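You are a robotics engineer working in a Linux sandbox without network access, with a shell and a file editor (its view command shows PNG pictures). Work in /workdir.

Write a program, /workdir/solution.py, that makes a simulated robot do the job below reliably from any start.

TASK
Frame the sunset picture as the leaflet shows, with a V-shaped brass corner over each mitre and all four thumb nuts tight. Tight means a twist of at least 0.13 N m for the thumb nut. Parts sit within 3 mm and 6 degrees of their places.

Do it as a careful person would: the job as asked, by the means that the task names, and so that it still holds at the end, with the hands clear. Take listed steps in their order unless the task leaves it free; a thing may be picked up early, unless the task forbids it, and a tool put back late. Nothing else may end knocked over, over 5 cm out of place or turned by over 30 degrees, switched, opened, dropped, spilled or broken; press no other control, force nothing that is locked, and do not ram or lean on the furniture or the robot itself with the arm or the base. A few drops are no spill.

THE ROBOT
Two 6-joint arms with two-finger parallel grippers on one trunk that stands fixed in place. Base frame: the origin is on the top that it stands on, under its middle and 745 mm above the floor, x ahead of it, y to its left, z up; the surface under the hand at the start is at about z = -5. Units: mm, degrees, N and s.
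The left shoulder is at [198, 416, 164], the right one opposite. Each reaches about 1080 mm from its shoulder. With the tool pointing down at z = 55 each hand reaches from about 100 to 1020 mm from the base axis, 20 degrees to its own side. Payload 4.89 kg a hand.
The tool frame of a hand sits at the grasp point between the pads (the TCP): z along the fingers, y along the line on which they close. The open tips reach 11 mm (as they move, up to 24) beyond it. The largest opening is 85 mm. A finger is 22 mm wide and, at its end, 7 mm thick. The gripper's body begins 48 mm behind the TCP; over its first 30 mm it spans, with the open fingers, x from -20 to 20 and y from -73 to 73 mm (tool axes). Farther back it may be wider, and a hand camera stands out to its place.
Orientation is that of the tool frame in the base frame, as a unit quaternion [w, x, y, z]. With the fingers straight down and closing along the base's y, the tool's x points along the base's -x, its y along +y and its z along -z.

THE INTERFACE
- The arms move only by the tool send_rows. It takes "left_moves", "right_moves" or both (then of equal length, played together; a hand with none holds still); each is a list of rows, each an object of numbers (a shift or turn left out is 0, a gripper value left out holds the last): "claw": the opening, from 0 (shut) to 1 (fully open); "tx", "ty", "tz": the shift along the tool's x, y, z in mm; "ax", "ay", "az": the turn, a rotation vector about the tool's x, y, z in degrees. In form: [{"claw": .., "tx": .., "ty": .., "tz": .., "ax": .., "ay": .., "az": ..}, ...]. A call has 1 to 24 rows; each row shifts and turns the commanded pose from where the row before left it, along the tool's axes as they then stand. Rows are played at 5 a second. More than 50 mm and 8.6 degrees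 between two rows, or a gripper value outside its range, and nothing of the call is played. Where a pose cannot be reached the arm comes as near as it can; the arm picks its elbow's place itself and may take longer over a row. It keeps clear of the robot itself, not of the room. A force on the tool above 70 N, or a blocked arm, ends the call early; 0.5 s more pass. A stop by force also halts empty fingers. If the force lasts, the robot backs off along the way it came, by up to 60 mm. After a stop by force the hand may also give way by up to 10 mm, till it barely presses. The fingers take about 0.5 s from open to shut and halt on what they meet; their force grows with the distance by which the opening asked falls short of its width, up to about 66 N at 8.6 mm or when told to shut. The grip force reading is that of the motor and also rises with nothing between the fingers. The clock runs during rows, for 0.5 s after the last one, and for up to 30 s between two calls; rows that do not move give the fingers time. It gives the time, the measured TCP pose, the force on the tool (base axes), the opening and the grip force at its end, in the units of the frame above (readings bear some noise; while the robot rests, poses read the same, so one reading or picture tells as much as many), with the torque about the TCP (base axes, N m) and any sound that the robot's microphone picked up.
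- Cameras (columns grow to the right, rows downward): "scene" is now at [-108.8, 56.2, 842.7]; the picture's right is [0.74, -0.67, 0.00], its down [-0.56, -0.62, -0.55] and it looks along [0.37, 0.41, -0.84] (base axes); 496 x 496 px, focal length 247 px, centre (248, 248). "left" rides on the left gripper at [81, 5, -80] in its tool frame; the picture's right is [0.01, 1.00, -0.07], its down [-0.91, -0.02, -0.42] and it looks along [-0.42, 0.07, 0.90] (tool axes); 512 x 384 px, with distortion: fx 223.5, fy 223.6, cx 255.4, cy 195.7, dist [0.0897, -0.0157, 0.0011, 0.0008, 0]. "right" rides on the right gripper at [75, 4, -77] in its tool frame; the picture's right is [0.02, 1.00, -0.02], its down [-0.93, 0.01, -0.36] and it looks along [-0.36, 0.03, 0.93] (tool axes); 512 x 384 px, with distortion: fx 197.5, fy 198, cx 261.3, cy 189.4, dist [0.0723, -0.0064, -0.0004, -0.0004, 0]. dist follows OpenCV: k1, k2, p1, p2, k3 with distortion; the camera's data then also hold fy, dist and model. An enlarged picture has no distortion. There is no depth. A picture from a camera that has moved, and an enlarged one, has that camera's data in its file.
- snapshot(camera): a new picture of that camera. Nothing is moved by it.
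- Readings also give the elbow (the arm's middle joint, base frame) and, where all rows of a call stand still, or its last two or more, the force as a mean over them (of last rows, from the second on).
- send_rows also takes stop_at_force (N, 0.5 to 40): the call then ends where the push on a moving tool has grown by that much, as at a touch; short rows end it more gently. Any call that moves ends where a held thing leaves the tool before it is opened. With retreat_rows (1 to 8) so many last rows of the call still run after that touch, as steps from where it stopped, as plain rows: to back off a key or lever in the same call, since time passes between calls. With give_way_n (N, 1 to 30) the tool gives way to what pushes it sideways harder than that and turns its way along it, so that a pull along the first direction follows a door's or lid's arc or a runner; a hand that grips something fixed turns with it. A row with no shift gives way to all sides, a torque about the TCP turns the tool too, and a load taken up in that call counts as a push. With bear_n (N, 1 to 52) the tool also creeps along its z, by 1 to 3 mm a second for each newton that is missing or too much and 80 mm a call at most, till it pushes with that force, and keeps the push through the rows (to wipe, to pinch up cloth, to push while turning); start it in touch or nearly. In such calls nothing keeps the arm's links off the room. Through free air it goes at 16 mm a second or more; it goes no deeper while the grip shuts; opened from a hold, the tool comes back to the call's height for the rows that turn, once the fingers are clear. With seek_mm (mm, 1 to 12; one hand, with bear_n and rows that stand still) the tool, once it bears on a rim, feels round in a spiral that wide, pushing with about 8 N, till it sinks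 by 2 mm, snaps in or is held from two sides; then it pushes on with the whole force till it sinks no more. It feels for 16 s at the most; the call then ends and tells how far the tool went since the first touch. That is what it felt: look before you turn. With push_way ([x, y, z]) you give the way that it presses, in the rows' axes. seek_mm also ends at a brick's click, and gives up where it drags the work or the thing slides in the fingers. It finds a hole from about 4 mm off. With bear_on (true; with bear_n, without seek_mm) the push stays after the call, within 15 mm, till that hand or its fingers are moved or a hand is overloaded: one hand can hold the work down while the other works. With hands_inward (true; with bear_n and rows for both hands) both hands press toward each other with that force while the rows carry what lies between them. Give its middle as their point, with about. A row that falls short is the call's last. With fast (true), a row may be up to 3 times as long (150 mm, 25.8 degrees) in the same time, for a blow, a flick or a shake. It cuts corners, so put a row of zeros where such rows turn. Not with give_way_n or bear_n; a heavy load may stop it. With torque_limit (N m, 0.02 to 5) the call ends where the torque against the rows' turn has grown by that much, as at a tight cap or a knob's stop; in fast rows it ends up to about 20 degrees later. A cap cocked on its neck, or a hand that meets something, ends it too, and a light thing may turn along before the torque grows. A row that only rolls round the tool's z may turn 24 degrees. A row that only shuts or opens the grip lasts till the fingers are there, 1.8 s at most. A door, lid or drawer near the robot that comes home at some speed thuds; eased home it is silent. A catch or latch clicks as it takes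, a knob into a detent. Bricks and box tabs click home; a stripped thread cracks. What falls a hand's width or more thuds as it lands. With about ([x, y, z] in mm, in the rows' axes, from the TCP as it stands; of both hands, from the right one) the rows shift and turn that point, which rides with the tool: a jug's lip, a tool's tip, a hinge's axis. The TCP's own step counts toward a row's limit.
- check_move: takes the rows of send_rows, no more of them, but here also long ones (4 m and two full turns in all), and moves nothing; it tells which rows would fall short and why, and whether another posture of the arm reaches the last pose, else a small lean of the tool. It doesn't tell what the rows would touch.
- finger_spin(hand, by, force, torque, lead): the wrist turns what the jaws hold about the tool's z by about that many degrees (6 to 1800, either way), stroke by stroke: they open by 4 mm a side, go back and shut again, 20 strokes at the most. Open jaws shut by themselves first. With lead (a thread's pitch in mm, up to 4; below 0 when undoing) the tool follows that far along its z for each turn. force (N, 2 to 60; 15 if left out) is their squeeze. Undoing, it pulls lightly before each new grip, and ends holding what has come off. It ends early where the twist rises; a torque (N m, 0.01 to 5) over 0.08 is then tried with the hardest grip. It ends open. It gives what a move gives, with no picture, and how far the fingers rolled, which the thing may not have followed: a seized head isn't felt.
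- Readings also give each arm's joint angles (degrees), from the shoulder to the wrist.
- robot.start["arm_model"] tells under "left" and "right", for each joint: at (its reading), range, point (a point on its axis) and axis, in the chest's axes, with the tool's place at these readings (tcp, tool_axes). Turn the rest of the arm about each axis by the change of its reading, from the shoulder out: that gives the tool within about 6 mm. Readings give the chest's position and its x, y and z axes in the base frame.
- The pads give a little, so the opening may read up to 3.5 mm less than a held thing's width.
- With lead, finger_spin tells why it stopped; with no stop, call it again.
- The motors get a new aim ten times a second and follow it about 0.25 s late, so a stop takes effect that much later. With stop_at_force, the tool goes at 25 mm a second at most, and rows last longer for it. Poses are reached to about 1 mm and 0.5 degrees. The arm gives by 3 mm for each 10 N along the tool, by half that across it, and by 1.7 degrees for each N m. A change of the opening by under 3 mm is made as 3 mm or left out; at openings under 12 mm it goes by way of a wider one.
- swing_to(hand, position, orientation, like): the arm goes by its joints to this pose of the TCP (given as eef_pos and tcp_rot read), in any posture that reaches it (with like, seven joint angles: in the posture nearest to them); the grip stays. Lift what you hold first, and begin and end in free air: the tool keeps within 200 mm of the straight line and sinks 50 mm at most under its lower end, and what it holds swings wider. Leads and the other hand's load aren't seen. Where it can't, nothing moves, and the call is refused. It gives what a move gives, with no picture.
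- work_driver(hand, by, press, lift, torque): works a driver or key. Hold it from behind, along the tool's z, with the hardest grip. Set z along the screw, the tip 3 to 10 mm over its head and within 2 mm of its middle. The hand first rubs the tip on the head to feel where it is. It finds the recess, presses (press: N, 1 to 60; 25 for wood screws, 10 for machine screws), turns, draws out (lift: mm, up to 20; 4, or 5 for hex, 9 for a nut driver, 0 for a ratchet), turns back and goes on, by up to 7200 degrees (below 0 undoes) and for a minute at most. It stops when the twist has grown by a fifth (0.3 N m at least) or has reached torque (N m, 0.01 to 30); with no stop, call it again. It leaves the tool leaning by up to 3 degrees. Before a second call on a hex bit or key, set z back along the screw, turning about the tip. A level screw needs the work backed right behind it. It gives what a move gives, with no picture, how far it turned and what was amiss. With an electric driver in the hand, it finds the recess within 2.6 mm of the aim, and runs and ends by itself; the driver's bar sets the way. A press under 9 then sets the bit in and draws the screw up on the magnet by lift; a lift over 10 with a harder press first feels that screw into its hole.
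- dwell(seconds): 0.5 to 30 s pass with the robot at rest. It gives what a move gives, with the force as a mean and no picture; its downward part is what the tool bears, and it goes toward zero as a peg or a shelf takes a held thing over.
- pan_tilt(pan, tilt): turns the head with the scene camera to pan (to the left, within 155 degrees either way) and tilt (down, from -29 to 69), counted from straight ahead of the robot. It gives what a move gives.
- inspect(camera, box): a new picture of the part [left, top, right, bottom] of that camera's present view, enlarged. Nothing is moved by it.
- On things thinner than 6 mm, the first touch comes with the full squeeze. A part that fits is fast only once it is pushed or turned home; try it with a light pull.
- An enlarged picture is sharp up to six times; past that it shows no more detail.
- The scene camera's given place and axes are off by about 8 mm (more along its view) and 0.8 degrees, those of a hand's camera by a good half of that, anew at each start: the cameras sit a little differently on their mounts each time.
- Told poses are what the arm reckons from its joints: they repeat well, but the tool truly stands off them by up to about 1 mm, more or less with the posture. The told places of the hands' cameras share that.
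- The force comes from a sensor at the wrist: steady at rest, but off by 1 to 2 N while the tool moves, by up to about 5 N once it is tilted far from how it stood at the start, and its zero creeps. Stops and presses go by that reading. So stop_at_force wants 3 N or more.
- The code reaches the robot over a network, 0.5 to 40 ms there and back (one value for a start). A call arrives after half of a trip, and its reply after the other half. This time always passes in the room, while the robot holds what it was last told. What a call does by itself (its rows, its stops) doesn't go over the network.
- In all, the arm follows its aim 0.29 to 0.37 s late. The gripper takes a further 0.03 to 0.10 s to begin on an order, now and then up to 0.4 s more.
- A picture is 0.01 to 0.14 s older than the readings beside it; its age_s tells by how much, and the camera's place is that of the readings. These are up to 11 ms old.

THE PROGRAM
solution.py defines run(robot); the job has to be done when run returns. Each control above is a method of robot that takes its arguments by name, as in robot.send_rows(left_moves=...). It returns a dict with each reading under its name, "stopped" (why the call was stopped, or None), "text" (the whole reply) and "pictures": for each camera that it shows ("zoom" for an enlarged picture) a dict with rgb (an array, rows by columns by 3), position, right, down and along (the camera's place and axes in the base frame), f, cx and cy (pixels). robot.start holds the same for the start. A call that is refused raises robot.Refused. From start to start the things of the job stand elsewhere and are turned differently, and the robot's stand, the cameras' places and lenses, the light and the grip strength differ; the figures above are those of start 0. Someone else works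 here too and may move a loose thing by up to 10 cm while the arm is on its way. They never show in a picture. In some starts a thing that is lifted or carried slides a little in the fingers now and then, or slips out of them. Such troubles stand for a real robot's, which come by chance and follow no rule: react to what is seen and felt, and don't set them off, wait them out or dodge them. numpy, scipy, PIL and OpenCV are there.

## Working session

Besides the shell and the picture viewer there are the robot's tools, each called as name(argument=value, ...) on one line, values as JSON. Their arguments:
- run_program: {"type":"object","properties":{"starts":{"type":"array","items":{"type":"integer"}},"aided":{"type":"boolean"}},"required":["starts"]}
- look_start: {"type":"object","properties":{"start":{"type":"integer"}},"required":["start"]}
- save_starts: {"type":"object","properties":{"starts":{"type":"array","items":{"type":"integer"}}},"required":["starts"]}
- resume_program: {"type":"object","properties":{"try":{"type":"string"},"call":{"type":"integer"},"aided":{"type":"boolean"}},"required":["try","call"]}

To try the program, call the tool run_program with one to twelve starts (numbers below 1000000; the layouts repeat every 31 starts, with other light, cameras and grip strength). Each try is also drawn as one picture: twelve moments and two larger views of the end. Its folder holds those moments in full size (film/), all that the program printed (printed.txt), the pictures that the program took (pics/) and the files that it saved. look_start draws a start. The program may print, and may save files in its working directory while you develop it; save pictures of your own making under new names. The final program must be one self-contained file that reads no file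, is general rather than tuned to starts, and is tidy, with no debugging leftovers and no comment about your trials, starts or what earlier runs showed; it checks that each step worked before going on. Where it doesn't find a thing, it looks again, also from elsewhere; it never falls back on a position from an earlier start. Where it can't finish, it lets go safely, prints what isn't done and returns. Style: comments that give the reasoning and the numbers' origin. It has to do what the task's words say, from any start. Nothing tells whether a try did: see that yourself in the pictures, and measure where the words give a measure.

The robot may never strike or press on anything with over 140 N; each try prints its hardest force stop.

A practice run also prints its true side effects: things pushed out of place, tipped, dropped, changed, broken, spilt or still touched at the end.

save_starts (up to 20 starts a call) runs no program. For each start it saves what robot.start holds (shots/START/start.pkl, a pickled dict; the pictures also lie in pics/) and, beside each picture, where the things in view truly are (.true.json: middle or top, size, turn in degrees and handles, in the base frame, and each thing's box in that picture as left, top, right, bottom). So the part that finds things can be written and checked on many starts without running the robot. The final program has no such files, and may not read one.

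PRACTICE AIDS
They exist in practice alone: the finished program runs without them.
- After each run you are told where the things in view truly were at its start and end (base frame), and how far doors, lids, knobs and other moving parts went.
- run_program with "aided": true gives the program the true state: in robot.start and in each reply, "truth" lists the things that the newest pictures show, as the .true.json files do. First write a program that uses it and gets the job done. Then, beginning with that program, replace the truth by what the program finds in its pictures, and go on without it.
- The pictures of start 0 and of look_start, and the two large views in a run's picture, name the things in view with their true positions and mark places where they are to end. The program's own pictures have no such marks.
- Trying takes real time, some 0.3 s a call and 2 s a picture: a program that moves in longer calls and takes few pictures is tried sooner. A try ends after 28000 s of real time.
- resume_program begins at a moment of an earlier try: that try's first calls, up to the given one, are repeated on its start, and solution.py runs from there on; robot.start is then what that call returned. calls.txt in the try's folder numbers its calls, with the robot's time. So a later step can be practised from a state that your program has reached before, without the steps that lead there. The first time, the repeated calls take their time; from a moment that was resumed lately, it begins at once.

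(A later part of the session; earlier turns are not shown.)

```bash
cd /workdir && cmp solution.py old/final_v3.py && echo same && cat src/f_find.py
```

```text
same

# ---------------------------------------------------------------------------------------------------------------------
# Finding things. Pictures are laid on a level plane at the height of a thing's top, and its shape is slid over that.

def best_first(items):
    return sorted(items, key=lambda item: -item[0])


def sample(picture, image, points):
    """An image's values at points (a two-dimensional array of them), and where these are in view."""
    pixels, depth = picture.project(points)
    seen = (pixels >= 0).all(-1) & (pixels <= picture.size - 1).all(-1) & (depth > 20)
    return picture.colours(pixels, image), seen & (picture.colours(pixels, picture.clear) > 0)


def ground_grid(frame, xs, ys):
    """Points of a grid in a frame's x-y plane: rows go along y, columns along x."""
    return apply(frame, np.stack([*np.meshgrid(xs, ys), np.zeros((len(ys), len(xs)))], -1))


class Map:
    """Per-picture images merged on a level grid. Near and steep views count most; what no picture shows is zero.

    With `around` (mm) each value is taken against its surroundings and kept within 1, so faint shapes count too."""

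    def __init__(self, pictures, images, frame, half, step, around=None):
        self.frame, self.step = frame, step
        self.xs, self.ys = (np.arange(-h, h + 0.1, step) for h in half)
        self.points = ground_grid(frame, self.xs, self.ys)
        total = weights = np.zeros(self.points.shape[:2])
        for picture, image in zip(pictures, images):
            values, seen = sample(picture, image, self.points)
            if around:
                mean, share = (cv2.GaussianBlur(np.float32(a), (0, 0), around / step) for a in (values * seen, seen))
                values = np.clip(values - mean / np.maximum(share, 1e-3), -1, 1)
            ray = picture.place - self.points
            weight = seen * (1000 * ray[..., 2] / np.sum(ray * ray, -1)) ** 4
            total, weights = total + weight * values, weights + weight
        self.seen = weights > 0
        self.values = np.float32(total / np.maximum(weights, 1e-12))

    def at(self, points):
        cells = np.float32((apply(inverse(self.frame), points)[None, :, :2] - [self.xs[0], self.ys[0]]) / self.step)
        return cv2.remap(self.values, cells[..., 0], cells[..., 1], cv2.INTER_LINEAR)[0]

    def slide(self, plus, minus, yaws, least):
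        """(score, pose) of a pattern's best places: the mean under its `plus` less that under its `minus` points."""
        size = int(np.linalg.norm(np.r_[plus, minus][:, :2], axis=1).max() / self.step) + 2
        best, turns = np.full(self.values.shape, -np.inf, np.float32), np.zeros(self.values.shape)
        for yaw in yaws:
            kernel = np.zeros((2 * size + 1,) * 2, np.float32)
            for points, sign in ((plus, 1), (minus, -1)):
                columns, rows = (np.round(apply(turn('z', yaw), points)[:, :2] / self.step).astype(int) + size).T
                np.add.at(kernel, (rows, columns), sign / max(len(points), 1))
            scores = cv2.filter2D(self.values, -1, kernel, borderType=cv2.BORDER_CONSTANT)
            turns[scores > best] = yaw
            best = np.maximum(best, scores)
        peaks = np.argwhere((best == maximum_filter(best, 1 + 2 * int(8 / self.step))) & (best > least))
        return best_first((float(best[i, j]), self.frame @ lying(self.xs[j], self.ys[i], 0, turns[i, j]))
                          for i, j in peaks)


def best_supported(pictures, outline, poses):
    """(support, pose) for the one of these poses at which the pictures' edges run best along an outline; 1 is perfect.

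    The edges are grouped by the way they face, and the weakest group counts extra: a rail's short ends then tell as
    much as its long sides do, and the end of a bar does not pass for a nut."""
    points = np.array([apply(pose, outline.points) for pose in poses])
    ahead = np.array([apply(pose, outline.points + outline.along) for pose in poses])
    total = weights = np.zeros(points.shape[:2])
    for picture in pictures:
        grain, seen = sample(picture, picture.grain, points)
        step = picture.project(ahead)[0] - picture.project(points)[0]
        (x, y), weight = np.moveaxis(unit(step), -1, 0), seen * np.sum(step * step, -1)
        total = total + weight * (grain[..., 0] * (y * y - x * x) - 2 * grain[..., 1] * x * y)
        weights = weights + weight
    support = total / (weights + 0.005)
    facing = [outline.outward @ way > 0.7 for way in np.r_[np.eye(3), -np.eye(3)]]
    groups = [support[:, group].mean(1) for group in facing if group.any()]
    marks = (2 * np.mean(groups, 0) + np.min(groups, 0)) / 3
    return max(marks.max(), 0), poses[marks.argmax()]


SEARCH_STEPS = np.diag([2, 1, 1, 1.5, 1.5, 0.7])  # shifts and turns; each moves a part's edges by about a pixel
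LEVEL_STEPS, TIPPING_STEPS = SEARCH_STEPS[[1, 5, 0, 1, 5, 0]], SEARCH_STEPS[[4, 3, 5, 1, 0, 2, 4, 3, 1, 0]]


def climb(pictures, outline, pose, steps, count):
    """(support, pose) after searching along one step (a shift or turn) after the other, `count` times either way."""
    for step in steps:
        support, pose = best_supported(pictures, outline, [pose @ motion(k * step) for k in range(-count, count + 1)])
    return support, pose


# The leaflet tells where the wall is and which way the kit is laid out.

def leaflet_place(cell, pictures):
    """The leaflet's rough pose: its foot is a step from mat to paper, bright in all colours, with drawings behind."""
    lights = [cv2.blur(np.log(picture.rgb.min(2) + 10), (2, 2)) for picture in pictures]
    along = np.arange(-190, 191, 5.0)
    foot = np.c_[0 * along, along, 0 * along]
    beyond = np.r_[foot[:12] - [0, 100, 0], foot[-12:] + [0, 100, 0]]  # the mat's own edge would go on there
    places = []
    for picture, light in zip(pictures, lights):
        ground = Map([picture], [light], shift(650, 250, cell.table), (450, 900), 5)
        seen = cv2.erode(np.uint8(ground.seen), np.ones((5, 5)))
        ground.values = seen * np.clip((np.roll(ground.values, -1, 1) - np.roll(ground.values, 1, 1)) / 0.2, -1, 1)
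        places += ground.slide(foot, np.r_[beyond, foot - [25, 0, 0]], np.arange(-50, 51, 2.0), 0.25)[:12]
    # The bottom row shows the finished frame twice, dark on white, 104 mm to either side of the middle.
    board = ground_grid(np.eye(4), np.arange(-27.5, 85, 5.0), np.arange(-300, 301, 5.0))
    up, aside = board[..., 0], board[..., 1]
    board = np.where(up[..., None] > 0, apply(turn('y', -LEAFLET_SLOPE), board), board)
    drawn = (np.abs(np.abs(aside) - 104) < 45) & (np.abs(up - 45) < 28)
    pattern = np.where(up < 0, 0.5, 1.0 - drawn)
    marks = []
    for _, pose in places:
        samples = [sample(picture, light, apply(pose, board)) for picture, light in zip(pictures, lights)]
        for slip in range(-18, 19, 2):
            within, expected = np.roll(np.abs(aside) < 195, slip, 0), np.roll(pattern, slip, 0)
            agreement = area = 0
            for values, seen in samples:
                a, b = values[seen & within], expected[seen & within]
                if len(a) > 300 and b.std() > 0.2:
                    agreement += len(a) * np.mean((a - a.mean()) * (b - b.mean())) / (a.std() + 0.05) / b.std()
                    area += len(a)
            marks.append((agreement / max(area, within.sum()), pose @ shift(y=5.0 * slip)))
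    if not marks or best_first(marks)[0][0] < 0.3:  # look-alikes reach 0.27
        raise Trouble('the leaflet is not in sight')
    log('leaflet', best_first(marks)[0][0], P(best_first(marks)[0][1]))
    return best_first(marks)[0][1]


def measure_leaflet(cell, pictures, margin):
    """Fits its foot and sloping sides in a survey's pictures, and reckons it `margin` nearer and wider than that."""
    pose = leaflet_place(cell, pictures)
    sides = polygon([(250, -210), (0, -210), (0, 210), (250, 210)], spacing=5)  # from outside: the print has edges too
    sides = sides[sides.points[:, 0] < 249].moved(turn('y', -LEAFLET_SLOPE))

    def outline_at(numbers):
        return sides.scaled(numbers[3]).moved(pose @ lying(*numbers[:2], 0, numbers[2]))

    numbers, share = fit_edges(pictures[:-1], outline_at, [0, 0, 0, 1], [4, 10, 1.5, 0.04], (14, 8, 4), tolerance=4)
    log('leaflet', P(pose @ lying(*numbers[:2], 0, numbers[2])), 210 * numbers[3], share)
    margin += 10 * (share < 0.6)
    cell.leaflet = pose @ lying(numbers[0] - margin, numbers[1], 0, numbers[2])
    cell.leaflet_half = 210 * numbers[3] + 3 + margin


# The parts are told by their colour against the mat's, because the white balance differs from picture to picture.

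# A tone is lightness, warmth (red against blue) and green (against both), as logarithms. For each material: the ranges
# measured on it, widened, and the weights of the three by which it stands out from what it lies on.
TONES = {'board': (((-1.2, 0.5), (0.15, 0.9), (-0.14, 0.14)), (0, 14, 0)),
         'pine': (((-1.2, 0.6), (0.15, 1.5), (-0.14, 0.4)), (0, 14, 0)),
         'walnut': (((-1.3, 0.25), (0.1, 0.7), (-0.14, 0.02)), (0, 20, -20)),
         'brass': (((-1.2, 1.5), (0.5, 2.5), (0.09, 0.8)), (0, 0, 80)),
         'black': (((-1.6, -0.12), (-0.1, 0.2), (-0.08, 0.08)), (-16, 0, 0)),
         'cream': (((0.1, 1.0), (0.1, 0.4), (-0.05, 0.1)), (14, 0, 0)),
         'paper': (((0.15, 2.0), (-0.05, 0.45), (-0.08, 0.1)), (14, 0, 0)),
         'glass': (((0.25, 2.0), (-0.1, 0.1), (-0.1, 0.1)), (10, 0, 0))}  # in a picture of the tint alone
GLARE = ((0.4, 2.0), (0.0, 2.5), (0.0, 0.8))  # brass turns white where it mirrors a lamp
DULL = ((-1.6, -0.35), (0.1, 1.1), (-0.1, 0.08))  # a tipped rail's faces lack the sheen of a level one's
MAT = ((-0.5, 0.3), (-0.15, 0.1), (-0.05, 0.05))
KIT = (-230.0, 60.0, 380.0, 680.0)  # the area that is searched, from the leaflet's foot: its middle and half sizes
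# For each kind: its material, half the width of its face, the turns to try, and the height of its origin. Those that
# are easier to tell come first.
LOOKS = {'panel': ('board', 14, np.arange(0, 180, 3.0), PANEL[2]), 'rack': ('pine', 10, np.arange(0, 180, 4.0), 0),
         'mount': ('cream', 12, np.arange(0, 180, 3.0), 11), 'spacer': ('black', 6, np.arange(0, 180, 3.0), 11),
         **dict.fromkeys(RAIL_HALF, ('walnut', 13, np.arange(0, 360, 4.0), 0)),
         'corner': ('brass', 8, np.arange(0, 360, 8.0), 12), 'nut': ('brass', 7, np.arange(0, 180, 20.0), 0),
         'picture': ('paper', 8, np.arange(0, 180, 3.0), 0), 'pane': ('glass', 8, np.arange(0, 180, 3.0), 0)}


def tones_of(cell, picture):
    """Each pixel's tone less the mat's. The mat is the bluest of what lies before the leaflet and is not dark."""
    red, green, blue = np.moveaxis(np.log(picture.rgb + 6), -1, 0)
    tones = np.dstack([(red + green + blue) / 3, red - blue, green - (red + blue) / 2])
    ground = ground_grid(cell.leaflet, np.arange(-420, -20, 6.0), np.arange(-450, 600, 6.0))
    values, seen = sample(picture, tones, ground)
    values = values[seen] if seen.sum() > 100 else tones.reshape(-1, 3)
    values = values[values[:, 0] >= np.percentile(values[:, 0], 70) - 0.6]
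    return tones - np.median(values[values[:, 1] <= np.percentile(values[:, 1], 30)], axis=0)


def likeness(tones, ranges):
    """From 1 where a pixel's tone is within the ranges to 0 where it is well outside of them."""
    low, high = np.transpose(ranges)
    return np.float32(np.clip(1 - np.max(np.maximum(low - tones, tones - high) / [0.2, 0.1, 0.04], axis=2), 0, 1))


def brassiness(tones):
    return np.maximum(likeness(tones, TONES['brass'][0]), likeness(tones, GLARE))


def show_tint(cell, picture):
    """Makes it a grey picture of the pane's faint blue-green tint. Wood and card are green only in proportion to their
    warmth; the yellow sky is not, so it is masked."""
    sky = np.r_[np.array(SHEET) - BAR['mount'] - 12, THICKNESS['picture']] * cell.scale
    picture.hidden.append(apply(cell.panel.pose, box_corners(-sky, sky)))
    tint = cv2.GaussianBlur(np.float32(tones_of(cell, picture) @ [0, -1.25, 10]), (0, 0), 1)
    picture.rgb = np.dstack([80 * np.exp(np.clip(tint, -0.5, 0.8))] * 3)
    return picture


def search_area(cell, height, near):
    if near is None:
        frame, half = cell.leaflet @ shift(*KIT[:2]), KIT[2:]
    else:
        frame, half = shift(*near[:2]), (280, 280)  # a part's own size and the 100 mm that someone may move it by
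    frame[2, 3] = cell.table + height
    return frame, half


def bare_mat(cell, pictures, near, step):
    images = [likeness(tones_of(cell, picture), MAT) for picture in pictures]
    return Map(pictures, images, *search_area(cell, 0, near), step)


def look_alikes(cell, kind):
    """The bodies of known things that could pass for a stray part of this kind. The panel's margins pass for rails."""
    kinds = {name for name in LOOKS if LOOKS[name][0] in (LOOKS[kind][0], 'pine')}
    things = cell.loose(*kinds - {kind}) + cell.seated(*kinds)
    things += [Part(name, cell.panel.pose @ seat @ shift(z=-8), cell.scale)
               for name in RAIL_HALF if kind in RAIL_HALF for seat, in seats_of(name, cell.scale)]
    return [body for thing in things for body in thing.bodies()]


def candidates(cell, pictures, kind, near=None):
    """(mark, pose) of the places whose shape, colour and edges fit this kind of part; the mark goes up to 1. A part
    that is astray may lie on the mat, on a rest or the panel, on the sheets, or on the pins or a rail."""
    material, width, yaws, under = LOOKS[kind]
    ranges, weights = TONES[material]
    tones = [tones_of(cell, picture) for picture in pictures]
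    marked = [np.float32(tone @ weights) for tone in tones]
    alike = [likeness(tone, ranges) for tone in tones]
    if material == 'brass':
        marked = [mark + 12 * np.maximum(tone[..., 0] - GLARE[0][0], 0) for mark, tone in zip(marked, tones)]
        alike = [brassiness(tone) for tone in tones]
    looks, rough = [(shape_of(kind)[0], under, np.eye(4))], []
    if kind in cell.astray:
        looks = list(itertools.product([shape_of(kind)[0], *fallen_outlines(kind)], (0, 12, 27, 38), [np.eye(4)]))
        if kind in THICKNESS and near is not None:  # a sheet may slope from the studs down to the mat
            slopes = [turn('z', way) @ turn('x', 12) @ turn('z', -way) for way in range(0, 360, 45)]
            looks += [(shape_of(kind)[0], 22, slope) for slope in slopes]
        if material == 'walnut':
            alike = [np.maximum(like, likeness(tone, DULL)) for like, tone in zip(alike, tones)]
        alike = [like * np.float32(0.15 + 0.85 * picture.open_view(look_alikes(cell, kind), 1))
                 for like, picture in zip(alike, pictures)]
    for outline, under, slope in looks:
        outline = outline.scaled(cell.scale)
        outline, edges = outline[outline.wall[:, 2] <= 0], outline[outline.wall[:, 2] < 0]
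        top = edges.points[0, 2]
        frame, half = search_area(cell, under * cell.scale + top, near)
        shapes = Map(pictures, marked, frame @ slope, half, 2, around=8)
        colours = Map(pictures, alike, frame @ slope, half, 2)
        inner = np.concatenate([edges.points - depth * edges.outward for depth in (3, 6)])
        outer = np.concatenate([edges.points + out * edges.outward for out in (3, 6)])
        face = edges.points - width * edges.outward
        places = []
        for score, pose in shapes.slide(inner, outer, yaws, 0.4)[:300]:
            score *= colours.at(apply(pose, face)).mean() * (cell.leaflet_distance(pose[:3, 3]) > -12) / 2
            if under > 20 and cell.panel.distance(apply(pose, face), axes=2).min() > 0:  # little else is so high
                score *= 0.6
            if kind in RAIL_HALF:  # where the wood goes on beyond an end, it is a piece of something longer
                beyond = np.array([(RAIL_HALF[kind] * cell.scale + x, 6, 0) for x in range(-6, 30, 4)])
                score *= 1 - 0.7 * max(colours.at(apply(pose, beyond * [end, 1, 1])).min() for end in (-1, 1))
            places.append((score, pose @ shift(z=-top), outline[::2]))
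        rough += best_first(places)[:40]
    found = []
    for score, pose, outline in rough:
        support, pose = climb(pictures, outline, pose, TIPPING_STEPS if kind in THICKNESS else LEVEL_STEPS, 4)
        found.append((score * support * trust(cell, kind, pose), pose))
    return best_first(found)


def trust(cell, kind, pose):
    """Halved each time that a closer look did not bear this place out."""
    kinds, reach = (RAIL_HALF, 35) if kind in RAIL_HALF else ([kind], 20)
    return 0.5 ** sum(name in kinds and np.linalg.norm(place - pose[:2, 3]) < reach for name, place in cell.mistaken)


def detect(cell, pictures, kind, near=None):
    """(mark, part) of the loose parts of this kind that the pictures show, the likeliest first. Two things cannot lie
    in one place, so a rail counts as long or as short, whichever fits better; only a stray part may lie on another."""
    rivals = RAIL_HALF if kind in RAIL_HALF.keys() - cell.astray else [kind]
    known, most = [cell.panel, *cell.loose(*itertools.takewhile(lambda name: name not in rivals, LOOKS))], 0.2
    if kind in cell.astray:
        known, most = cell.seated(kind), 0.5
    found = []
    marks = [(mark * (1 if name == kind or near is None else 0.75), pose, name)  # a close look expects its own kind
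             for name in rivals for mark, pose in candidates(cell, pictures, name, near)]
    for mark, pose, name in best_first(marks):
        if mark < 0.06:
            break
        part = Part(name, pose, cell.scale)
        face = apply(pose, part.outline.points - 5 * part.outline.outward)
        if all(np.mean(other.distance(face, axes=2) < 2) < most for other in known):
            known.append(part)
            found += [(mark, part)] * (name == kind)
            log('   seen', name, P(pose), mark) if len(found) < 6 and name == kind else None
    return found


def upright_outline(cell, half=SHEET):
    """The edges of the picture, or of its print, as far as they stand over the rack."""
    outline = polygon(rectangle(*half), THICKNESS['picture'] / 2, spacing=8)
    return outline[outline.points[:, 1] > 25 - SHEET[1]].scaled(cell.scale)


def refine_upright(cell, pictures, pose):
    """(support, pose) of the upright picture by its own edges: the rack leaves it open by some 20 mm and 8 degrees.
    Edge-on, the pane shows as plainly as the picture does, so views from aside are preferred."""
    outline = upright_outline(cell) + upright_outline(cell, PRINT)
    pictures = [picture for picture in pictures if abs(apply(inverse(pose), picture.place)[2]) > 40] or pictures
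    shifts = [shift(x, 0, z) for x in range(-24, 25, 4) for z in range(-10, 11, 2)]
    starts = [best_supported(pictures, outline, [pose @ each @ turn('y', yaw) for each in shifts])[1]
              for yaw in range(-8, 9, 2)]
    steps = np.diag([1, 0, 0.5, 0, 0.3, 0])[[2, 4, 0] * 2]
    return best_first(climb(pictures, outline, start, steps, 6) for start in starts)[0]


def picture_candidates(cell, pictures, near=None):
    """(mark, pose) of what may be the upright picture: a block of wood as long as the rack, with a sheet's edges above.

    The sheet hides a different part of the rack in each picture, so these are searched one by one."""
    s = cell.scale
    frame, half = search_area(cell, RACK[2] * s, near)

    def strip(xs, ys):
        return np.array([(side * x, y, 0) for x in xs for y in ys for side in (-1, 1)]) * s

    wood = strip(range(2, 46, 4), (-4, 0, 4))
    bare = np.r_[strip(range(56, 80, 4), (-4, 0, 4)), strip(range(2, 46, 8), (-30,))]
    blocks = []
    for picture in pictures:
        warm = np.float32(np.clip(tones_of(cell, picture)[..., 1] / 0.3 - 0.5, 0, 1))
        blocks += Map([picture], [warm], frame, half, 3).slide(wood, bare, range(0, 360, 5), 0.5)[:50]
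    outline = upright_outline(cell)
    upright = shift(z=(SLOT_FLOOR - RACK[2] + SHEET[1]) * s) @ turn('x', 90)
    slots = [lying(x, y, 0, yaw) @ upright for x in range(-16, 17, 8) for y in range(-10, 65, 4) for yaw in (-3, 0, 3)]
    found = []
    for score, block in blocks:
        if cell.leaflet_distance(block[:3, 3]) > 20:
            pose = best_supported(pictures, outline, [block @ slot for slot in slots])[1]
            support, pose = climb(pictures, outline, pose, np.diag([5, 0, 0.3, 0, 0.2, 0])[::2], 9)  # along the slot
            local = inverse(cell.leaflet) @ pose  # the panel's edge, or a bar of the mount's rest, can look the same
            likely = box_distance(local[:3, 3], *RACK_ZONE) < 0 and abs(local[0, 0]) > 0.9
            # Once it has been held, a sheet in any other slot can only be the pane.
            if cell.left.source is None or abs(apply(inverse(pose), cell.slot)[2]) < SLOT_GAP / 2:
                found.append((score * support * trust(cell, 'picture', pose) * (1 if likely else 0.5), pose))
    return best_first(found)
```

```bash
cd /workdir && grep -n "clear_of_base" -A32 src/h_sheets.py src/j_nuts.py src/k_fallen.py src/z_main.py src/g_survey.py | head -150; cat src/z_main.py
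```

```text
src/k_fallen.py:76:def clear_of_base(cell, part):
src/k_fallen.py-77-    """Draws a part away from a base that overhangs its edge, where no hand gets down. True if it did."""
src/k_fallen.py-78-    spoke = nearest_spoke(cell, apply(part.pose, part.outline.points))
src/k_fallen.py-79-    return np.linalg.norm(spoke) < BULGE + 15 and drag(cell, part, np.r_[30 * unit(spoke), 0])
src/k_fallen.py-80-
src/k_fallen.py-81-
src/k_fallen.py-82-def shove(cell, part):
src/k_fallen.py-83-    """Draws a part away from what keeps the fingers off it."""
src/k_fallen.py-84-    def room(way):
src/k_fallen.py-85-        points = apply(shift(*way) @ part.pose, part.hull()[part.hull()[:, 2] > 0])
src/k_fallen.py-86-        distances = [other.distance(points) for other in (cell.panel, *cell.parts) if other is not part]
src/k_fallen.py-87-        return np.min(distances, 0).clip(None, 25).mean()
src/k_fallen.py-88-
src/k_fallen.py-89-    ways = [apply(turn('z', angle + 10 * cell.attempt), [30, 0, 0]) for angle in range(0, 360, 30)]
src/k_fallen.py-90-    if not any(drag(cell, part, way) for way in sorted(ways, key=lambda way: -room(way / 3) - room(way))):
src/k_fallen.py-91-        raise cell.forget(part, 'is out of reach')
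src/k_fallen.py-92-
src/k_fallen.py-93-
src/k_fallen.py-94-def straddle(cell, arm, tool, opening, width, deeper):
src/k_fallen.py-95-    """Lowers the fingers on either side of a part, so much deeper than this pose unless they touch what it lies on.
src/k_fallen.py-96-    They then back off by what they will advance in shutting."""
src/k_fallen.py-97-    cell.travel(arm, shift(z=50) @ tool, opening)
src/k_fallen.py-98-    if arm.lower(shift(z=-deeper) @ tool, force=3, step=4):
src/k_fallen.py-99-        arm.line(shift(z=0.7 + tip_reach(width) - tip_reach(opening)) @ arm.aim)
src/k_fallen.py-100-
src/k_fallen.py-101-
src/k_fallen.py-102-def set_down(cell, arm, part, pose):
src/k_fallen.py-103-    """Lowers the held part through this pose till it touches, and draws the opened fingers off it."""
src/k_fallen.py-104-    cell.travel(arm, shift(z=25) @ pose @ arm.hold)
src/k_fallen.py-105-    arm.lower(shift(z=-80) @ arm.aim, force=3)
src/k_fallen.py-106-    arm.held, part.pose = None, lying(*pose[:2, 3], cell.table, yaw_of(pose))
src/k_fallen.py-107-    cell.parts.insert(0, part)
src/k_fallen.py-108-    arm.grip(max(arm.opening + 4, 13))
--
src/k_fallen.py:116:    if cell.attempt % 2 == 0 and clear_of_base(cell, part):
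src/k_fallen.py-117-        return None
src/k_fallen.py-118-    grips = rough_grips(cell, part)
src/k_fallen.py-119-    log('fetch', part.kind, grips and grips[0][0])
src/k_fallen.py-120-    least = (-3, -0.5)[cell.attempt % 2]  # a tight grip is tried every other time
src/k_fallen.py-121-    if not grips or grips[0][0] < least or part.kind in BAR:
src/k_fallen.py-122-        return shove(cell, part)
src/k_fallen.py-123-    _, arm, grip, opening = grips[0]
src/k_fallen.py-124-    spot = clear_spot(cell, arm, part, grip)
src/k_fallen.py-125-    straddle(cell, arm, part.pose @ grip, opening, grip_width(part), 22)  # its height is known to about 17 mm
src/k_fallen.py-126-    arm.grip(0)
src/k_fallen.py-127-    log('straddle', part.kind, arm.opening / part.scale, apply(arm.pose, [0, 0, tip_reach(arm.opening)])[2] - cell.table)
src/k_fallen.py-128-    if not 11.5 * part.scale < arm.opening < 1.4 * grip_width(part):  # a rail's foot will do, but not a bar of a rest
src/k_fallen.py-129-        if apply(arm.pose, [0, 0, tip_reach(arm.opening)])[2] < cell.table + 10:
src/k_fallen.py-130-            raise cell.forget(part, 'was not between the fingers')
src/k_fallen.py-131-        let_go(cell, arm)  # they have landed on something beside it
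src/k_fallen.py-132-        return shove(cell, part)
src/k_fallen.py-133-    lowest = lying(*part.pose[:2, 3], cell.table, yaw_of(part.pose))  # it is carried as if it had reached to the table
src/k_fallen.py-134-    take_up(cell, arm, part, arm.opening, lowest)
src/k_fallen.py-135-    cell.spot = spot
src/k_fallen.py-136-    set_down(cell, arm, part, spot)
src/k_fallen.py-137-
src/k_fallen.py-138-
src/k_fallen.py-139-def solids_of(part):
src/k_fallen.py-140-    """Convex bodies (their corner points) that make up a nut, or a rail's foot and top."""
src/k_fallen.py-141-    if part.kind == 'nut':
src/k_fallen.py-142-        rings = ((0, NUT_RADIUS - 0.4), DOME[::-1], (NUT_HEIGHT - 0.3, 3))
src/k_fallen.py-143-        return [part.scale * np.concatenate([circle(0, 0, z, radius, count=20).points for z, radius in rings])]
src/k_fallen.py-144-    return [part.scale * np.array([(end * (RAIL_HALF[part.kind] - RAIL_OUT + y), y, z)
src/k_fallen.py-145-                                   for end in (-1, 1) for y in (inner, RAIL_OUT) for z in (low, RAIL_HEIGHT)])
src/k_fallen.py-146-            for inner, low in ((RAIL_OUT - RAIL_FOOT, 0), (-RAIL_IN, RAIL_HEIGHT - RAIL_LIP))]
src/k_fallen.py-147-
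src/k_fallen.py-148-
--
src/g_survey.py:60:    if cell.attempt < 3 and clear_of_base(cell, cell.panel):
src/g_survey.py-61-        find_panel_again(cell, cell.working)
src/g_survey.py-62-
src/g_survey.py-63-
src/g_survey.py-64-def call_in_right(cell):
src/g_survey.py-65-    """The right camera is measured now, while the panel is still bare. If that hand can't get there, it isn't used."""
src/g_survey.py-66-    if np.linalg.norm((cell.panel.pose[:3, 3] - cell.right.chain.base)[:2]) < 880 and cell.attempt < 3:
src/g_survey.py-67-        if cell.attempt:
src/g_survey.py-68-            cell.change_to(cell.left)
src/g_survey.py-69-            find_panel_again(cell, cell.left)
src/g_survey.py-70-        cell.change_to(cell.right)
src/g_survey.py-71-        calibrate(cell, cell.right)
src/g_survey.py-72-
src/g_survey.py-73-
src/g_survey.py-74-def take_stock(cell, pictures):
src/g_survey.py-75-    """Replaces what was known of the loose parts by what these pictures show."""
src/g_survey.py-76-    cell.parts = cell.seated(*ORDER) + cell.loose('pane')
src/g_survey.py-77-    if not cell.seated('picture'):
src/g_survey.py-78-        found = picture_candidates(cell, pictures)
src/g_survey.py-79-        if not found:
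src/g_survey.py-80-            raise Trouble('the picture is not in sight')
src/g_survey.py-81-        log('   seen picture', P(found[0][1]), found[0][0])
src/g_survey.py-82-        note_picture(cell, found[0][1])
src/g_survey.py-83-    cell.carry = CARRY
src/g_survey.py-84-    for kind in LOOKS:
src/g_survey.py-85-        if kind in ORDER and kind not in UPRIGHT and cell.free_seats(kind):
src/g_survey.py-86-            cell.parts += [part for _, part in detect(cell, pictures, kind)[:len(cell.free_seats(kind))]]
src/g_survey.py-87-
src/g_survey.py-88-
src/g_survey.py-89-def note_picture(cell, pose):
src/g_survey.py-90-    """The pane hardly shows. Until the rack has been seen whole, the arms reckon with one on either side."""
src/g_survey.py-91-    cell.parts = [part for part in cell.parts if part.kind not in ('picture', 'pane')]
src/g_survey.py-92-    cell.parts += [Part(kind, pose @ shift(z=side * SLOT_GAP * cell.scale), cell.scale)

# ---------------------------------------------------------------------------------------------------------------------
# The job

ATTEMPTS = 9
STEPS = [('finding the kit', get_ready), ('measuring the right camera', call_in_right),
         ('the picture', lay_sheet, 'picture'), ('finding the pane', look_at_pane),
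         ('the spacer', put_card, 'spacer'), ('the window mount', put_card, 'mount'), ('the pane', lay_sheet, 'pane'),
         *[('a long rail', put_flat, 'long rail')] * 2, *[('a short rail', put_flat, 'short rail')] * 2,
         ('bringing the studs within reach', slide_frame),
         *[('a brass corner', put_flat, 'corner')] * 4, *[('a thumb nut', screw_on)] * 4]


def carry_out(cell, name, step, *arguments):
    """Tries a step until it works; after each failure the hand is emptied and lifted. True if it worked."""
    for cell.attempt in range(ATTEMPTS):
        try:
            step(cell, *arguments)
            print(f'Done: {name}.')
            return True
        except Exception as trouble:  # besides Trouble, a fit may break down on pictures that show nothing of use
            print(f'Trouble with {name}: {trouble}.')
        for _ in range(2):  # the part may slip while it is being put back
            try:
                let_go(cell, cell.working)
                break
            except Exception as trouble:
                print(f'Trouble letting go: {trouble}.')
    return False


def run(robot):
    cell = Cell(robot)
    for index, step in enumerate(STEPS):
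        if not carry_out(cell, *step):
            print('Not done: ' + ', '.join(name for name, *_ in STEPS[index:]) + '.')
            break
    carry_out(cell, 'taking the hands clear', lambda cell: cell.park(cell.working))
```

```bash
cd /workdir && cat dev/off.py dev/ed.py | head -90; cat dev/t125.py; grep -n "hand_room" src/*.py; grep -n "measure spacer\|in hand\|STEP\|Trouble" runs/069_start458/log.txt | head -30; ls -d runs/*/pics.pkl | tail -40 | tr '\n' ' '; nproc
```

```text
# offline helpers: from dev.off import *
import sys,os,pickle,glob,json
exec(''.join(open(f).read() for f in sorted(glob.glob('/workdir/src/[a-y]_*.py'))))
exec(open('/workdir/dev/devlib.py').read())
from PIL import Image,ImageDraw
def draw(picture,outline=None,points=None,k=1,col=(255,0,255)):
    im=np.clip(picture.rgb,0,255).astype(np.uint8).copy()
    if k!=1: im=cv2.resize(im,None,fx=k,fy=k,interpolation=cv2.INTER_CUBIC)
    for pts,c in ((outline.points if outline is not None else None,col),(points,(0,255,0))):
        if pts is None: continue
        px,d=picture.project(np.asarray(pts,float))
        for p in px[d>5]: cv2.circle(im,tuple(np.round(((p+.5)*k-.5)*8).astype(int)),4,c,-1,cv2.LINE_AA,3)
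    return im
def sheet(ims,out='/workdir/dev/m.png',c=3):
    h=max(i.shape[0] for i in ims);w=max(i.shape[1] for i in ims);r=(len(ims)+c-1)//c
    M=np.zeros((h*r,w*min(c,len(ims)),3),np.uint8)
    for k,i in enumerate(ims): M[k//c*h:k//c*h+i.shape[0],k%c*w:k%c*w+i.shape[1]]=i if i.ndim==3 else i[...,None]
    Image.fromarray(M).save(out)
def rectify(picture,frame,xr,yr,step=0.5):
    xs,ys=np.meshgrid(np.arange(*xr,step),np.arange(*yr,step)[::-1])
    px,d=picture.project(apply(frame,np.stack([xs,ys,0*xs],-1)))
    im=picture.colours(px); im[(px<0).any(-1)|(px>picture.size-1).any(-1)]=0
    return np.clip(im,0,255).astype(np.uint8)
import glob
def sub(old, new, count=1):
    hits = [(f, open(f).read()) for f in sorted(glob.glob('/workdir/src/*.py') + ['/workdir/dev/devlib.py', '/workdir/dev/tail.py'])]
    hits = [(f, s) for f, s in hits if old in s]
    n = sum(s.count(old) for f, s in hits)
    assert n == count, (n, old[:80])
    for f, s in hits: open(f, 'w').write(s.replace(old, new))
def block(first, until, new):
    """replace from `first` up to (not including) `until`"""
    hits = [(f, open(f).read()) for f in sorted(glob.glob('/workdir/src/*.py'))]
    hits = [(f, s) for f, s in hits if first in s]
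    assert len(hits) == 1 and hits[0][1].count(first) == 1, first
    f, s = hits[0]; a = s.index(first); b = s.index(until, a + 1) if until else len(s)
    open(f, 'w').write(s[:a] + new + s[b:])
exec(open('/workdir/dev/off.py').read())
def pic(run,n,arm):
    f=glob.glob(f'runs/{run}/pics/{n:03d}_*.png')[0]; d=json.load(open(f[:-3]+'json')); d['rgb']=np.array(Image.open(f).convert('RGB'))
    return Picture(d,arm.camera_error)
if __name__=='__main__' and sys.argv[0].endswith('t125.py'):
    cell=load(None,'runs/069_start468/state_13.pkl')
    builtins.print([P(p.pose) for p in cell.loose('corner')])
    for ns,z,arm in (((524,),None,cell.left),((527,),528,cell.left),((944,947),948,cell.right)):
        pics=[pic('068_start468',n,arm) for n in ns]; cell.astray=set() if len(ns)==1 else {'corner'}
        f=detect(cell,pics,'corner',np.array([183,-297,9.]))
        builtins.print(ns,[(round(m,2),P(p.pose),p.centre.round()) for m,p in f[:4]])
        if z:
            m,p=min(f,key=lambda x:np.linalg.norm(x[1].centre[:2]-[183,-297]))
            pose,share=fit_pose([pic('068_start468',z,arm)],p.outline,p.pose,(4,4,1,1e-3,1e-3,4),(4,2.5,1.5)); builtins.print('   ',P(pose),share)
src/i_flat.py:41:def hand_room(cell, part, tools, opening, floor=-np.inf):
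src/i_flat.py:85:                               4 * hand_room(cell, each, tool, grip_width(each) + 10, each.pose[2, 3]))
src/k_fallen.py:38:                and min(hand_room(cell, part, spot @ tool, 30, cell.table) for tool in tools) > 5):
src/k_fallen.py:56:                room = hand_room(cell, part, tool, grip_width(part) + more, part.pose[2, 3])
src/k_fallen.py:229:                       4 * hand_room(cell, part, end, width + 8, cell.table)) for end in (place @ tool, pose @ grip))
src/l_sheetfall.py:55:            if hand_room(cell, part, way_in, opening) > 0.5:
1:[0 0s] STEP 0 finding the kit
30:[58 88s] STEP 1 measuring the right camera
33:[88 170s] STEP 2 the picture
41:[100 200s] Trouble with the picture: the left arm: stopped in row 5 (left hand): the held thing left the tool; the commanded pose is now the measured one.
55:[132 263s] STEP 3 finding the pane
58:[136 268s] STEP 4 the spacer
63:[142 274s] measure spacer [-0.13 -0.13 -0.18  0.15 -0.22  0.04] 0.77
65:[145 281s] measure spacer [1.63 2.65 0.   0.   0.   0.51] 0.65
66:[148 283s] measure spacer [-1.46 -0.01  0.    0.    0.    0.07] 0.77
68:[155 292s] in hand [ 0.44 -0.45  0.    0.2   0.04 -0.02] 0.6
72:[171 317s] in hand [  0.64   0.37   0.92  -0.72 -10.53   0.27] 0.73
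79:[185 351s] Trouble with the spacer: the spacer does not lie flat on the panel.
92:[202 379s] measure spacer [ 0.01 -0.01  0.04  0.03  0.03  0.  ] 0.92
94:[205 392s] measure spacer [ 0.38  0.02 -0.   -0.    0.   -0.02] 0.89
95:[208 394s] measure spacer [ 0.04 -0.3  -0.   -0.    0.   -0.04] 0.86
97:[214 400s] in hand [-0.06 -0.39 -0.03  0.13  0.02  0.  ] 0.97
99:[221 407s] in hand [ 0.17  0.06 -0.05 -0.15  0.04 -0.01] 0.94
104:[231 429s] STEP 5 the window mount
112:[249 451s] in hand [ 0.23  0.02 -0.13 -0.54  0.11 -0.06] 1.0
114:[256 460s] in hand [ 0.16 -0.34 -0.05  0.07  0.08  0.01] 0.98
119:[266 481s] STEP 6 the pane
125:[274 498s] Trouble with the pane: the left arm: stopped in row 5 (left hand): the held thing left the tool; the commanded pose is now the measured one.
137:[303 557s] STEP 7 a long rail
138:[311 579s] Trouble with a long rail: the long rail is not where it seemed to be.
140:[318 587s] Trouble with a long rail: the long rail is not where it seemed to be.
163:[359 698s] Trouble with a long rail: the fingers met something beside the long rail.
178:[402 775s] Trouble with a long rail: the fingers met something beside the long rail.
runs/060_start507/pics.pkl runs/060_start511/pics.pkl runs/060_start514/pics.pkl runs/060_start515/pics.pkl runs/060_start516/pics.pkl runs/060_start517/pics.pkl runs/060_start518/pics.pkl runs/060_start519/pics.pkl runs/062_start446/pics.pkl runs/062_start449/pics.pkl runs/062_start456/pics.pkl runs/062_start477/pics.pkl runs/063_start12/pics.pkl runs/063_start43/pics.pkl runs/063_start446/pics.pkl runs/063_start477/pics.pkl runs/063_start74/pics.pkl runs/064_start12/pics.pkl runs/064_start3/pics.pkl runs/064_start338/pics.pkl runs/064_start43/pics.pkl runs/064_start446/pics.pkl runs/064_start477/pics.pkl runs/064_start511/pics.pkl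 runs/064_start74/pics.pkl runs/065_start105/pics.pkl runs/065_start12/pics.pkl runs/065_start43/pics.pkl runs/065_start446/pics.pkl runs/065_start477/pics.pkl runs/065_start74/pics.pkl runs/066_start105/pics.pkl runs/066_start43/pics.pkl runs/066_start477/pics.pkl runs/066_start74/pics.pkl runs/069_start458/pics.pkl runs/069_start462/pics.pkl runs/069_start465/pics.pkl runs/069_start468/pics.pkl runs/069_start471/pics.pkl 2
```

```bash
cd /workdir && grep -n "def look\b" -A22 src/e_cell.py; grep -n "def view\b" -A25 src/e_cell.py; grep -n "def forget" -A10 src/e_cell.py; sed -n 1,60p src/c_camera.py
```

```text
278:    def look(self, arm):
279-        arm.play([arm.aim])  # a picture is older than the readings, so the arm has to have stood a moment
280-        data = self.call('snapshot', camera=arm.name)['pictures'][arm.name]
281-        arm.note_mount(data)
282-        return Picture(data, arm.camera_error, gripper_bodies(arm.pose, arm.opening))
283-
284-    def enlarge(self, arm, picture, points, margin):
285-        """An enlarged picture of where these points lie in one just taken, with a margin in mm round them."""
286-        points = np.reshape(points, (-1, 1, 3)) + box_corners((-margin, -margin, 0), (margin, margin, 0))
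287-        pixels = np.clip(picture.project(points.reshape(-1, 3))[0], 0, picture.size - 1)
288-        low, high = pixels.min(0), pixels.max(0)
289-        half = np.clip(((high - low + 16) / picture.size).max(), 1 / 6, 1) * picture.size / 2  # sharp up to 6 times
290-        middle = np.clip((low + high) / 2, half, picture.size - half)
291-        box = np.r_[middle - half, middle + half].astype(int).tolist()
292-        data = self.call('inspect', camera=arm.name, box=box)['pictures']['zoom']
293-        return Picture(data, arm.camera_error, picture.hidden)
294-
295-    def in_sight(self, arm, tool, point):
296-        """False if an arm would stand between the hand's camera and the point."""
297-        ray = np.linspace((tool @ arm.mount)[:3, 3], point, 20)[:, None]
298-        other = self.other(arm)
299-        return all((np.linalg.norm(ray - chain.spheres(joints), axis=2) > chain.radii)[:, chain.link < 4].all()
300-                   for chain, joints in ((arm.chain, arm.chain.solve(tool)), (other.chain, other.joints)))
302:    def view(self, arm, point, height, directions=None):
303-        """A list with one picture of a point, taken this high over it from the first of the directions (yaw, lean) that
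304-        leaves the arm room; empty if none does. The point shows 10 degrees over the middle, since the fingers take up
305-        the picture's lower part. At a lean of 15 degrees it is straight below the camera."""
306-        if arm is not self.working:
307-            self.change_to(arm)
308-        if directions is None:
309-            yaw = self.heading(arm, point) + 70 * self.attempt
310-            directions = directions_of(yaw + np.array([0, 180, -90, 90, -45, 45]), (12, -5, 28, -22, 45))
311-        for room, (yaw, lean) in itertools.product((20, 4), directions):
312-            tool = turn('z', yaw) @ turn('y', lean) @ DOWN
313-            camera = tool @ arm.mount
314-            sight = camera[:3, :3] @ [0, -0.174, 0.985]
315-            pose = shift(*(point - camera[:3, 3] + sight * height / sight[2])) @ tool
316-            if self.ease(arm, [pose], arm.load) > room and self.in_sight(arm, pose, point):
317-                try:
318-                    self.travel(arm, pose, opening=None if arm.held else 85)
319-                except NoWay:
320-                    continue
321-                picture = self.look(arm)
322-                picture.hidden = self.arm_bodies(arm)
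323-                return [picture]
324-        return []
325-
326-
327-def directions_of(yaws, leans):
79:    def forget(self, part, reason):
80-        self.parts.remove(part)
81-        self.mistaken.append((part.kind, part.pose[:2, 3]))
82-        return Trouble(f'the {part.kind} {reason}')
83-
84-    # Clearance
85-
86-    def leaflet_distance(self, points):
87-        if self.leaflet is None:
88-            return np.full(len(points), 999.0)
89-        x, y, z = np.moveaxis(apply(inverse(self.leaflet), points), -1, 0)

# ---------------------------------------------------------------------------------------------------------------------
# Pictures

def told_pose(data):
    u, _, vt = np.linalg.svd(np.array([data['right'], data['down'], data['along']], float).T)
    pose = shift(*data['position'])
    pose[:3, :3] = u @ vt
    return pose


class Picture:
    """A picture with its camera. `hidden` lists convex bodies (corner points, base frame) that stand in the way."""

    def __init__(self, data, error=np.zeros(6), hidden=()):
        self.rgb = np.asarray(data['rgb'], np.float32)
        self.told = told_pose(data)
        self.pose = self.told @ motion(error)
        self.focal = np.array([data['f'], data.get('fy', data['f'])])
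        self.centre = np.array([data['cx'], data['cy']]) - 0.5  # the told centre counts from the pixels' corners
        self.distortion = np.array(data.get('dist', np.zeros(5)), float)
        self.size = np.array(self.rgb.shape[1::-1])
        self.hidden = list(hidden)

    @property
    def place(self):
        return self.pose[:3, 3]

    def clear(self):
        return self.open_view(margin=1).astype(np.float32)

    def grain(self):
        """Which way the edges run: a vector at twice the angle of their normal, of length 1 where one is clear."""
        gy, gx = np.gradient(np.log(cv2.GaussianBlur(self.rgb, (0, 0), 0.8) + 20), axis=(0, 1))
        field = np.dstack([(gx * gx - gy * gy).sum(2), (2 * gx * gy).sum(2)])
        return cv2.GaussianBlur(field / ((gx * gx + gy * gy).sum(2) + 0.02 ** 2)[..., None], (0, 0), 1.2)

    def project(self, points, pose=None):
        """Pixel places and depths of points. What lies behind or far beside the camera lands outside the picture."""
        local = apply(inverse(self.pose if pose is None else pose), points)
        depth = local[..., 2]
        x, y = local[..., 0] / np.maximum(depth, 1e-3), local[..., 1] / np.maximum(depth, 1e-3)
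        r2 = np.minimum(x * x + y * y, 3.0)  # the lens formula folds back far outside the picture
        k1, k2, p1, p2, k3 = self.distortion
        gain = 1 + r2 * (k1 + r2 * (k2 + r2 * k3))
        xy = np.stack([x * gain + 2 * p1 * np.clip(x * y, -3, 3) + p2 * (r2 + 2 * np.minimum(x * x, 3)),
                       y * gain + 2 * p2 * np.clip(x * y, -3, 3) + p1 * (r2 + 2 * np.minimum(y * y, 3))], -1)
        return np.clip(xy * self.focal + self.centre, -2e4, 2e4), depth

    def colours(self, pixels, image=None):
        pixels = pixels.astype(np.float32)
        return cv2.remap(self.rgb if image is None else image, pixels[..., 0], pixels[..., 1], cv2.INTER_LINEAR,
                         borderMode=cv2.BORDER_REPLICATE)

    def open_view(self, more=(), margin=3):
        """A mask of the pixels that no known body covers."""
        mask = np.ones(self.rgb.shape[:2], np.uint8)
        for body in [*self.hidden, *more]:
```

```bash
cd /workdir && cmp solution.py old/final_v3.py && echo same; diff -rq src old/src_v3; cat dev/devlib.py | head -120; sed -n 58,68p runs/069_start458/log.txt
```

```text
same

import pickle, os, time, traceback, builtins
np.set_printoptions(suppress=True, precision=2, linewidth=200)
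TRACE = []; CALLS = [0]; TRUTH = {}; DEBUG = []; START = [None]; NOW = [0]; LOG = []; T0 = time.time()
def log(*a):
    LOG.append(' '.join([f'[{CALLS[0]} {NOW[0]:.0f}s]'] + [str(round(float(x), 2) if isinstance(x, (float, np.floating)) else x) for x in a]))
    if LOGFILE: open('log.txt', 'a').write(LOG[-1] + '\n')
LOGFILE = False
_call = Cell.call
def call(self, name, **kw):
    CALLS[0] += 1
    r = _call(self, name, **kw); NOW[0] = r.get('time', NOW[0])
    if r.get('truth'): TRUTH['now'] = r['truth']
    TRACE.append(dict(call=CALLS[0], name=name, args=kw, **{k: v for k, v in r.items() if k != 'pictures'}))
    for line in r.get('text', '').split('\n'):
        if any(w in line.lower() for w in ('sound', 'heard', 'left the', 'slid', 'short', 'thud', 'crack', 'click')): log('   TEXT', line[:200])
    return r
Cell.call = call
def P(pose): return np.r_[pose[:3, 3], yaw_of(pose), tilt_of(pose)].round(1)
def save(cell, name):
    part = lambda p: {k: v for k, v in p.__dict__.items() if not k.startswith('nominal')}
    state = dict(cell={k: v for k, v in cell.__dict__.items() if k not in ('parts', 'left', 'right', 'panel', 'robot', 'working', 'readings')}, parts=[part(p) for p in cell.parts], panel=part(cell.panel) if cell.panel else None,
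                 readings={k: v for k, v in cell.readings.items() if k not in ('pictures', 'truth')}, working=cell.working.name,
                 arms={a.name: {k: v for k, v in a.__dict__.items() if k not in ('cell', 'chain')} for a in (cell.left, cell.right)}, calls=CALLS[0], start=START[0])
    pickle.dump(state, open(f'state_{name}.pkl', 'wb'))
def load(robot, path):
    state = pickle.load(open(path, 'rb'))
    class Fake: start = state['start']
    cell = Cell(Fake); cell.robot = robot; START[0] = state['start']
    cell.__dict__.update(state['cell']); cell.readings.update(state['readings']); cell.readings.update(robot and robot.start or {}); cell.working = getattr(cell, state['working'])
    def part(d):
        p = Part(d['kind'], d['pose'], d['scale']); p.__dict__.update(d); return p
    cell.parts = [part(d) for d in state['parts']]; cell.panel = part(state['panel']) if state['panel'] else None
    for a in (cell.left, cell.right): a.__dict__.update(state['arms'][a.name])
    CALLS[0] = state['calls']
    return cell
NAMES = {'frame back panel': 'panel', 'sunset picture': 'picture', 'black spacer': 'spacer', 'cream window mount': 'mount', 'clear pane': 'pane',
         'long frame rail': 'long rail', 'short frame rail': 'short rail', 'brass corner': 'corner', 'thumb nut': 'nut'}
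def truth_pose(t, s):
    k = NAMES[t['name']]; T = lying(*t['centre'], t['yaw'])
    if k == 'panel': return T @ shift(z=(13 - 24.25) * s)
    if k in ('picture', 'pane') and t['tilt'] > 45: return T @ turn('x', 90) @ shift(z=-1.5 * s)
    if k in THICKNESS: return T @ shift(z=-THICKNESS[k] / 2 * s)
    if k in RAIL_HALF: return T @ turn('z', 180) @ shift(0, -3 * s, -11 * s)
    if k == 'corner': return T @ turn('z', 180) @ shift(17.5 * s, 17.5 * s, -2 * s)
    return T @ shift(z=-6.75 * s)
def from_truth(cell, things):
    s = [t for t in things if t['name'] == 'frame back panel'][0]['size'][0] / 238
    cell.scale = s
    for t in things:
        if t['name'] in NAMES:
            p = Part(NAMES[t['name']], truth_pose(t, s), s)
            if p.kind == 'panel': cell.panel = p
            else: cell.parts.append(p)
        if t['name'] == 'framing leaflet': cell.leaflet = lying(*t['centre'][:2], t['foot_top_z'][0], t['yaw'] + 90) @ shift(-t['size'][1] / 2)
FITS = []; PICS = []
def pack(p): return dict({k: v for k, v in p.__dict__.items() if k not in ('clear', 'grain')}, rgb=cv2.imencode('.jpg', p.rgb.astype(np.uint8), [cv2.IMWRITE_JPEG_QUALITY, 97, cv2.IMWRITE_JPEG_SAMPLING_FACTOR, cv2.IMWRITE_JPEG_SAMPLING_FACTOR_444])[1])
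def unpack(d):
    p = Picture.__new__(Picture); p.__dict__.update(d); p.rgb = cv2.imdecode(d['rgb'], 1).astype(np.float32); return p
_fit_pose = fit_pose
def fit_pose(pictures, outline, pose, spread, reaches=(4, 2, 1), frame=None, hidden=(), tolerance=0.7):
    r = _fit_pose(pictures, outline, pose, spread, reaches, frame, hidden, tolerance)
    if LOGFILE: FITS.append(dict(call=CALLS[0], pictures=[pack(p) for p in pictures], outline=outline.columns(), pose=pose, spread=spread, reaches=reaches, frame=frame, hidden=hidden, tolerance=tolerance, result=r))
    return r
_init = Picture.__init__
def init(self, *a, **k):
    _init(self, *a, **k); self.call = CALLS[0]; self.truth = TRUTH.get('now')
    if LOGFILE:
        PICS.append(self)
        if len(PICS) > 12: PICS[-13] = pack(PICS[-13])
Picture.__init__ = init
def dump():
    pickle.dump(TRACE, open('trace.pkl', 'wb'))
    pickle.dump(dict(fits=FITS, debug=DEBUG), open('fits.pkl', 'wb')); pickle.dump([p if isinstance(p, dict) else pack(p) for p in PICS], open('pics.pkl', 'wb'))
[136 268s] STEP 4 the spacer
[136 268s] plan spacer left lean 0 [12.46]
[142 274s]    seen spacer [239.4 437.6  13.7  88.4   8. ] 0.13
[142 274s]    seen spacer [261.1 397.4  11.   95.8   1.5] 0.08
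[142 274s]    seen spacer [407.2 402.8  12.8   1.6   2.1] 0.06
[142 274s] measure spacer [-0.13 -0.13 -0.18  0.15 -0.22  0.04] 0.77
[142 274s] plan spacer left lean 15 [2.66]
[145 281s] measure spacer [1.63 2.65 0.   0.   0.   0.51] 0.65
[148 283s] measure spacer [-1.46 -0.01  0.    0.    0.    0.07] 0.77
[150 286s] grip spacer 12.8 12.89
[155 292s] in hand [ 0.44 -0.45  0.    0.2   0.04 -0.02] 0.6
```

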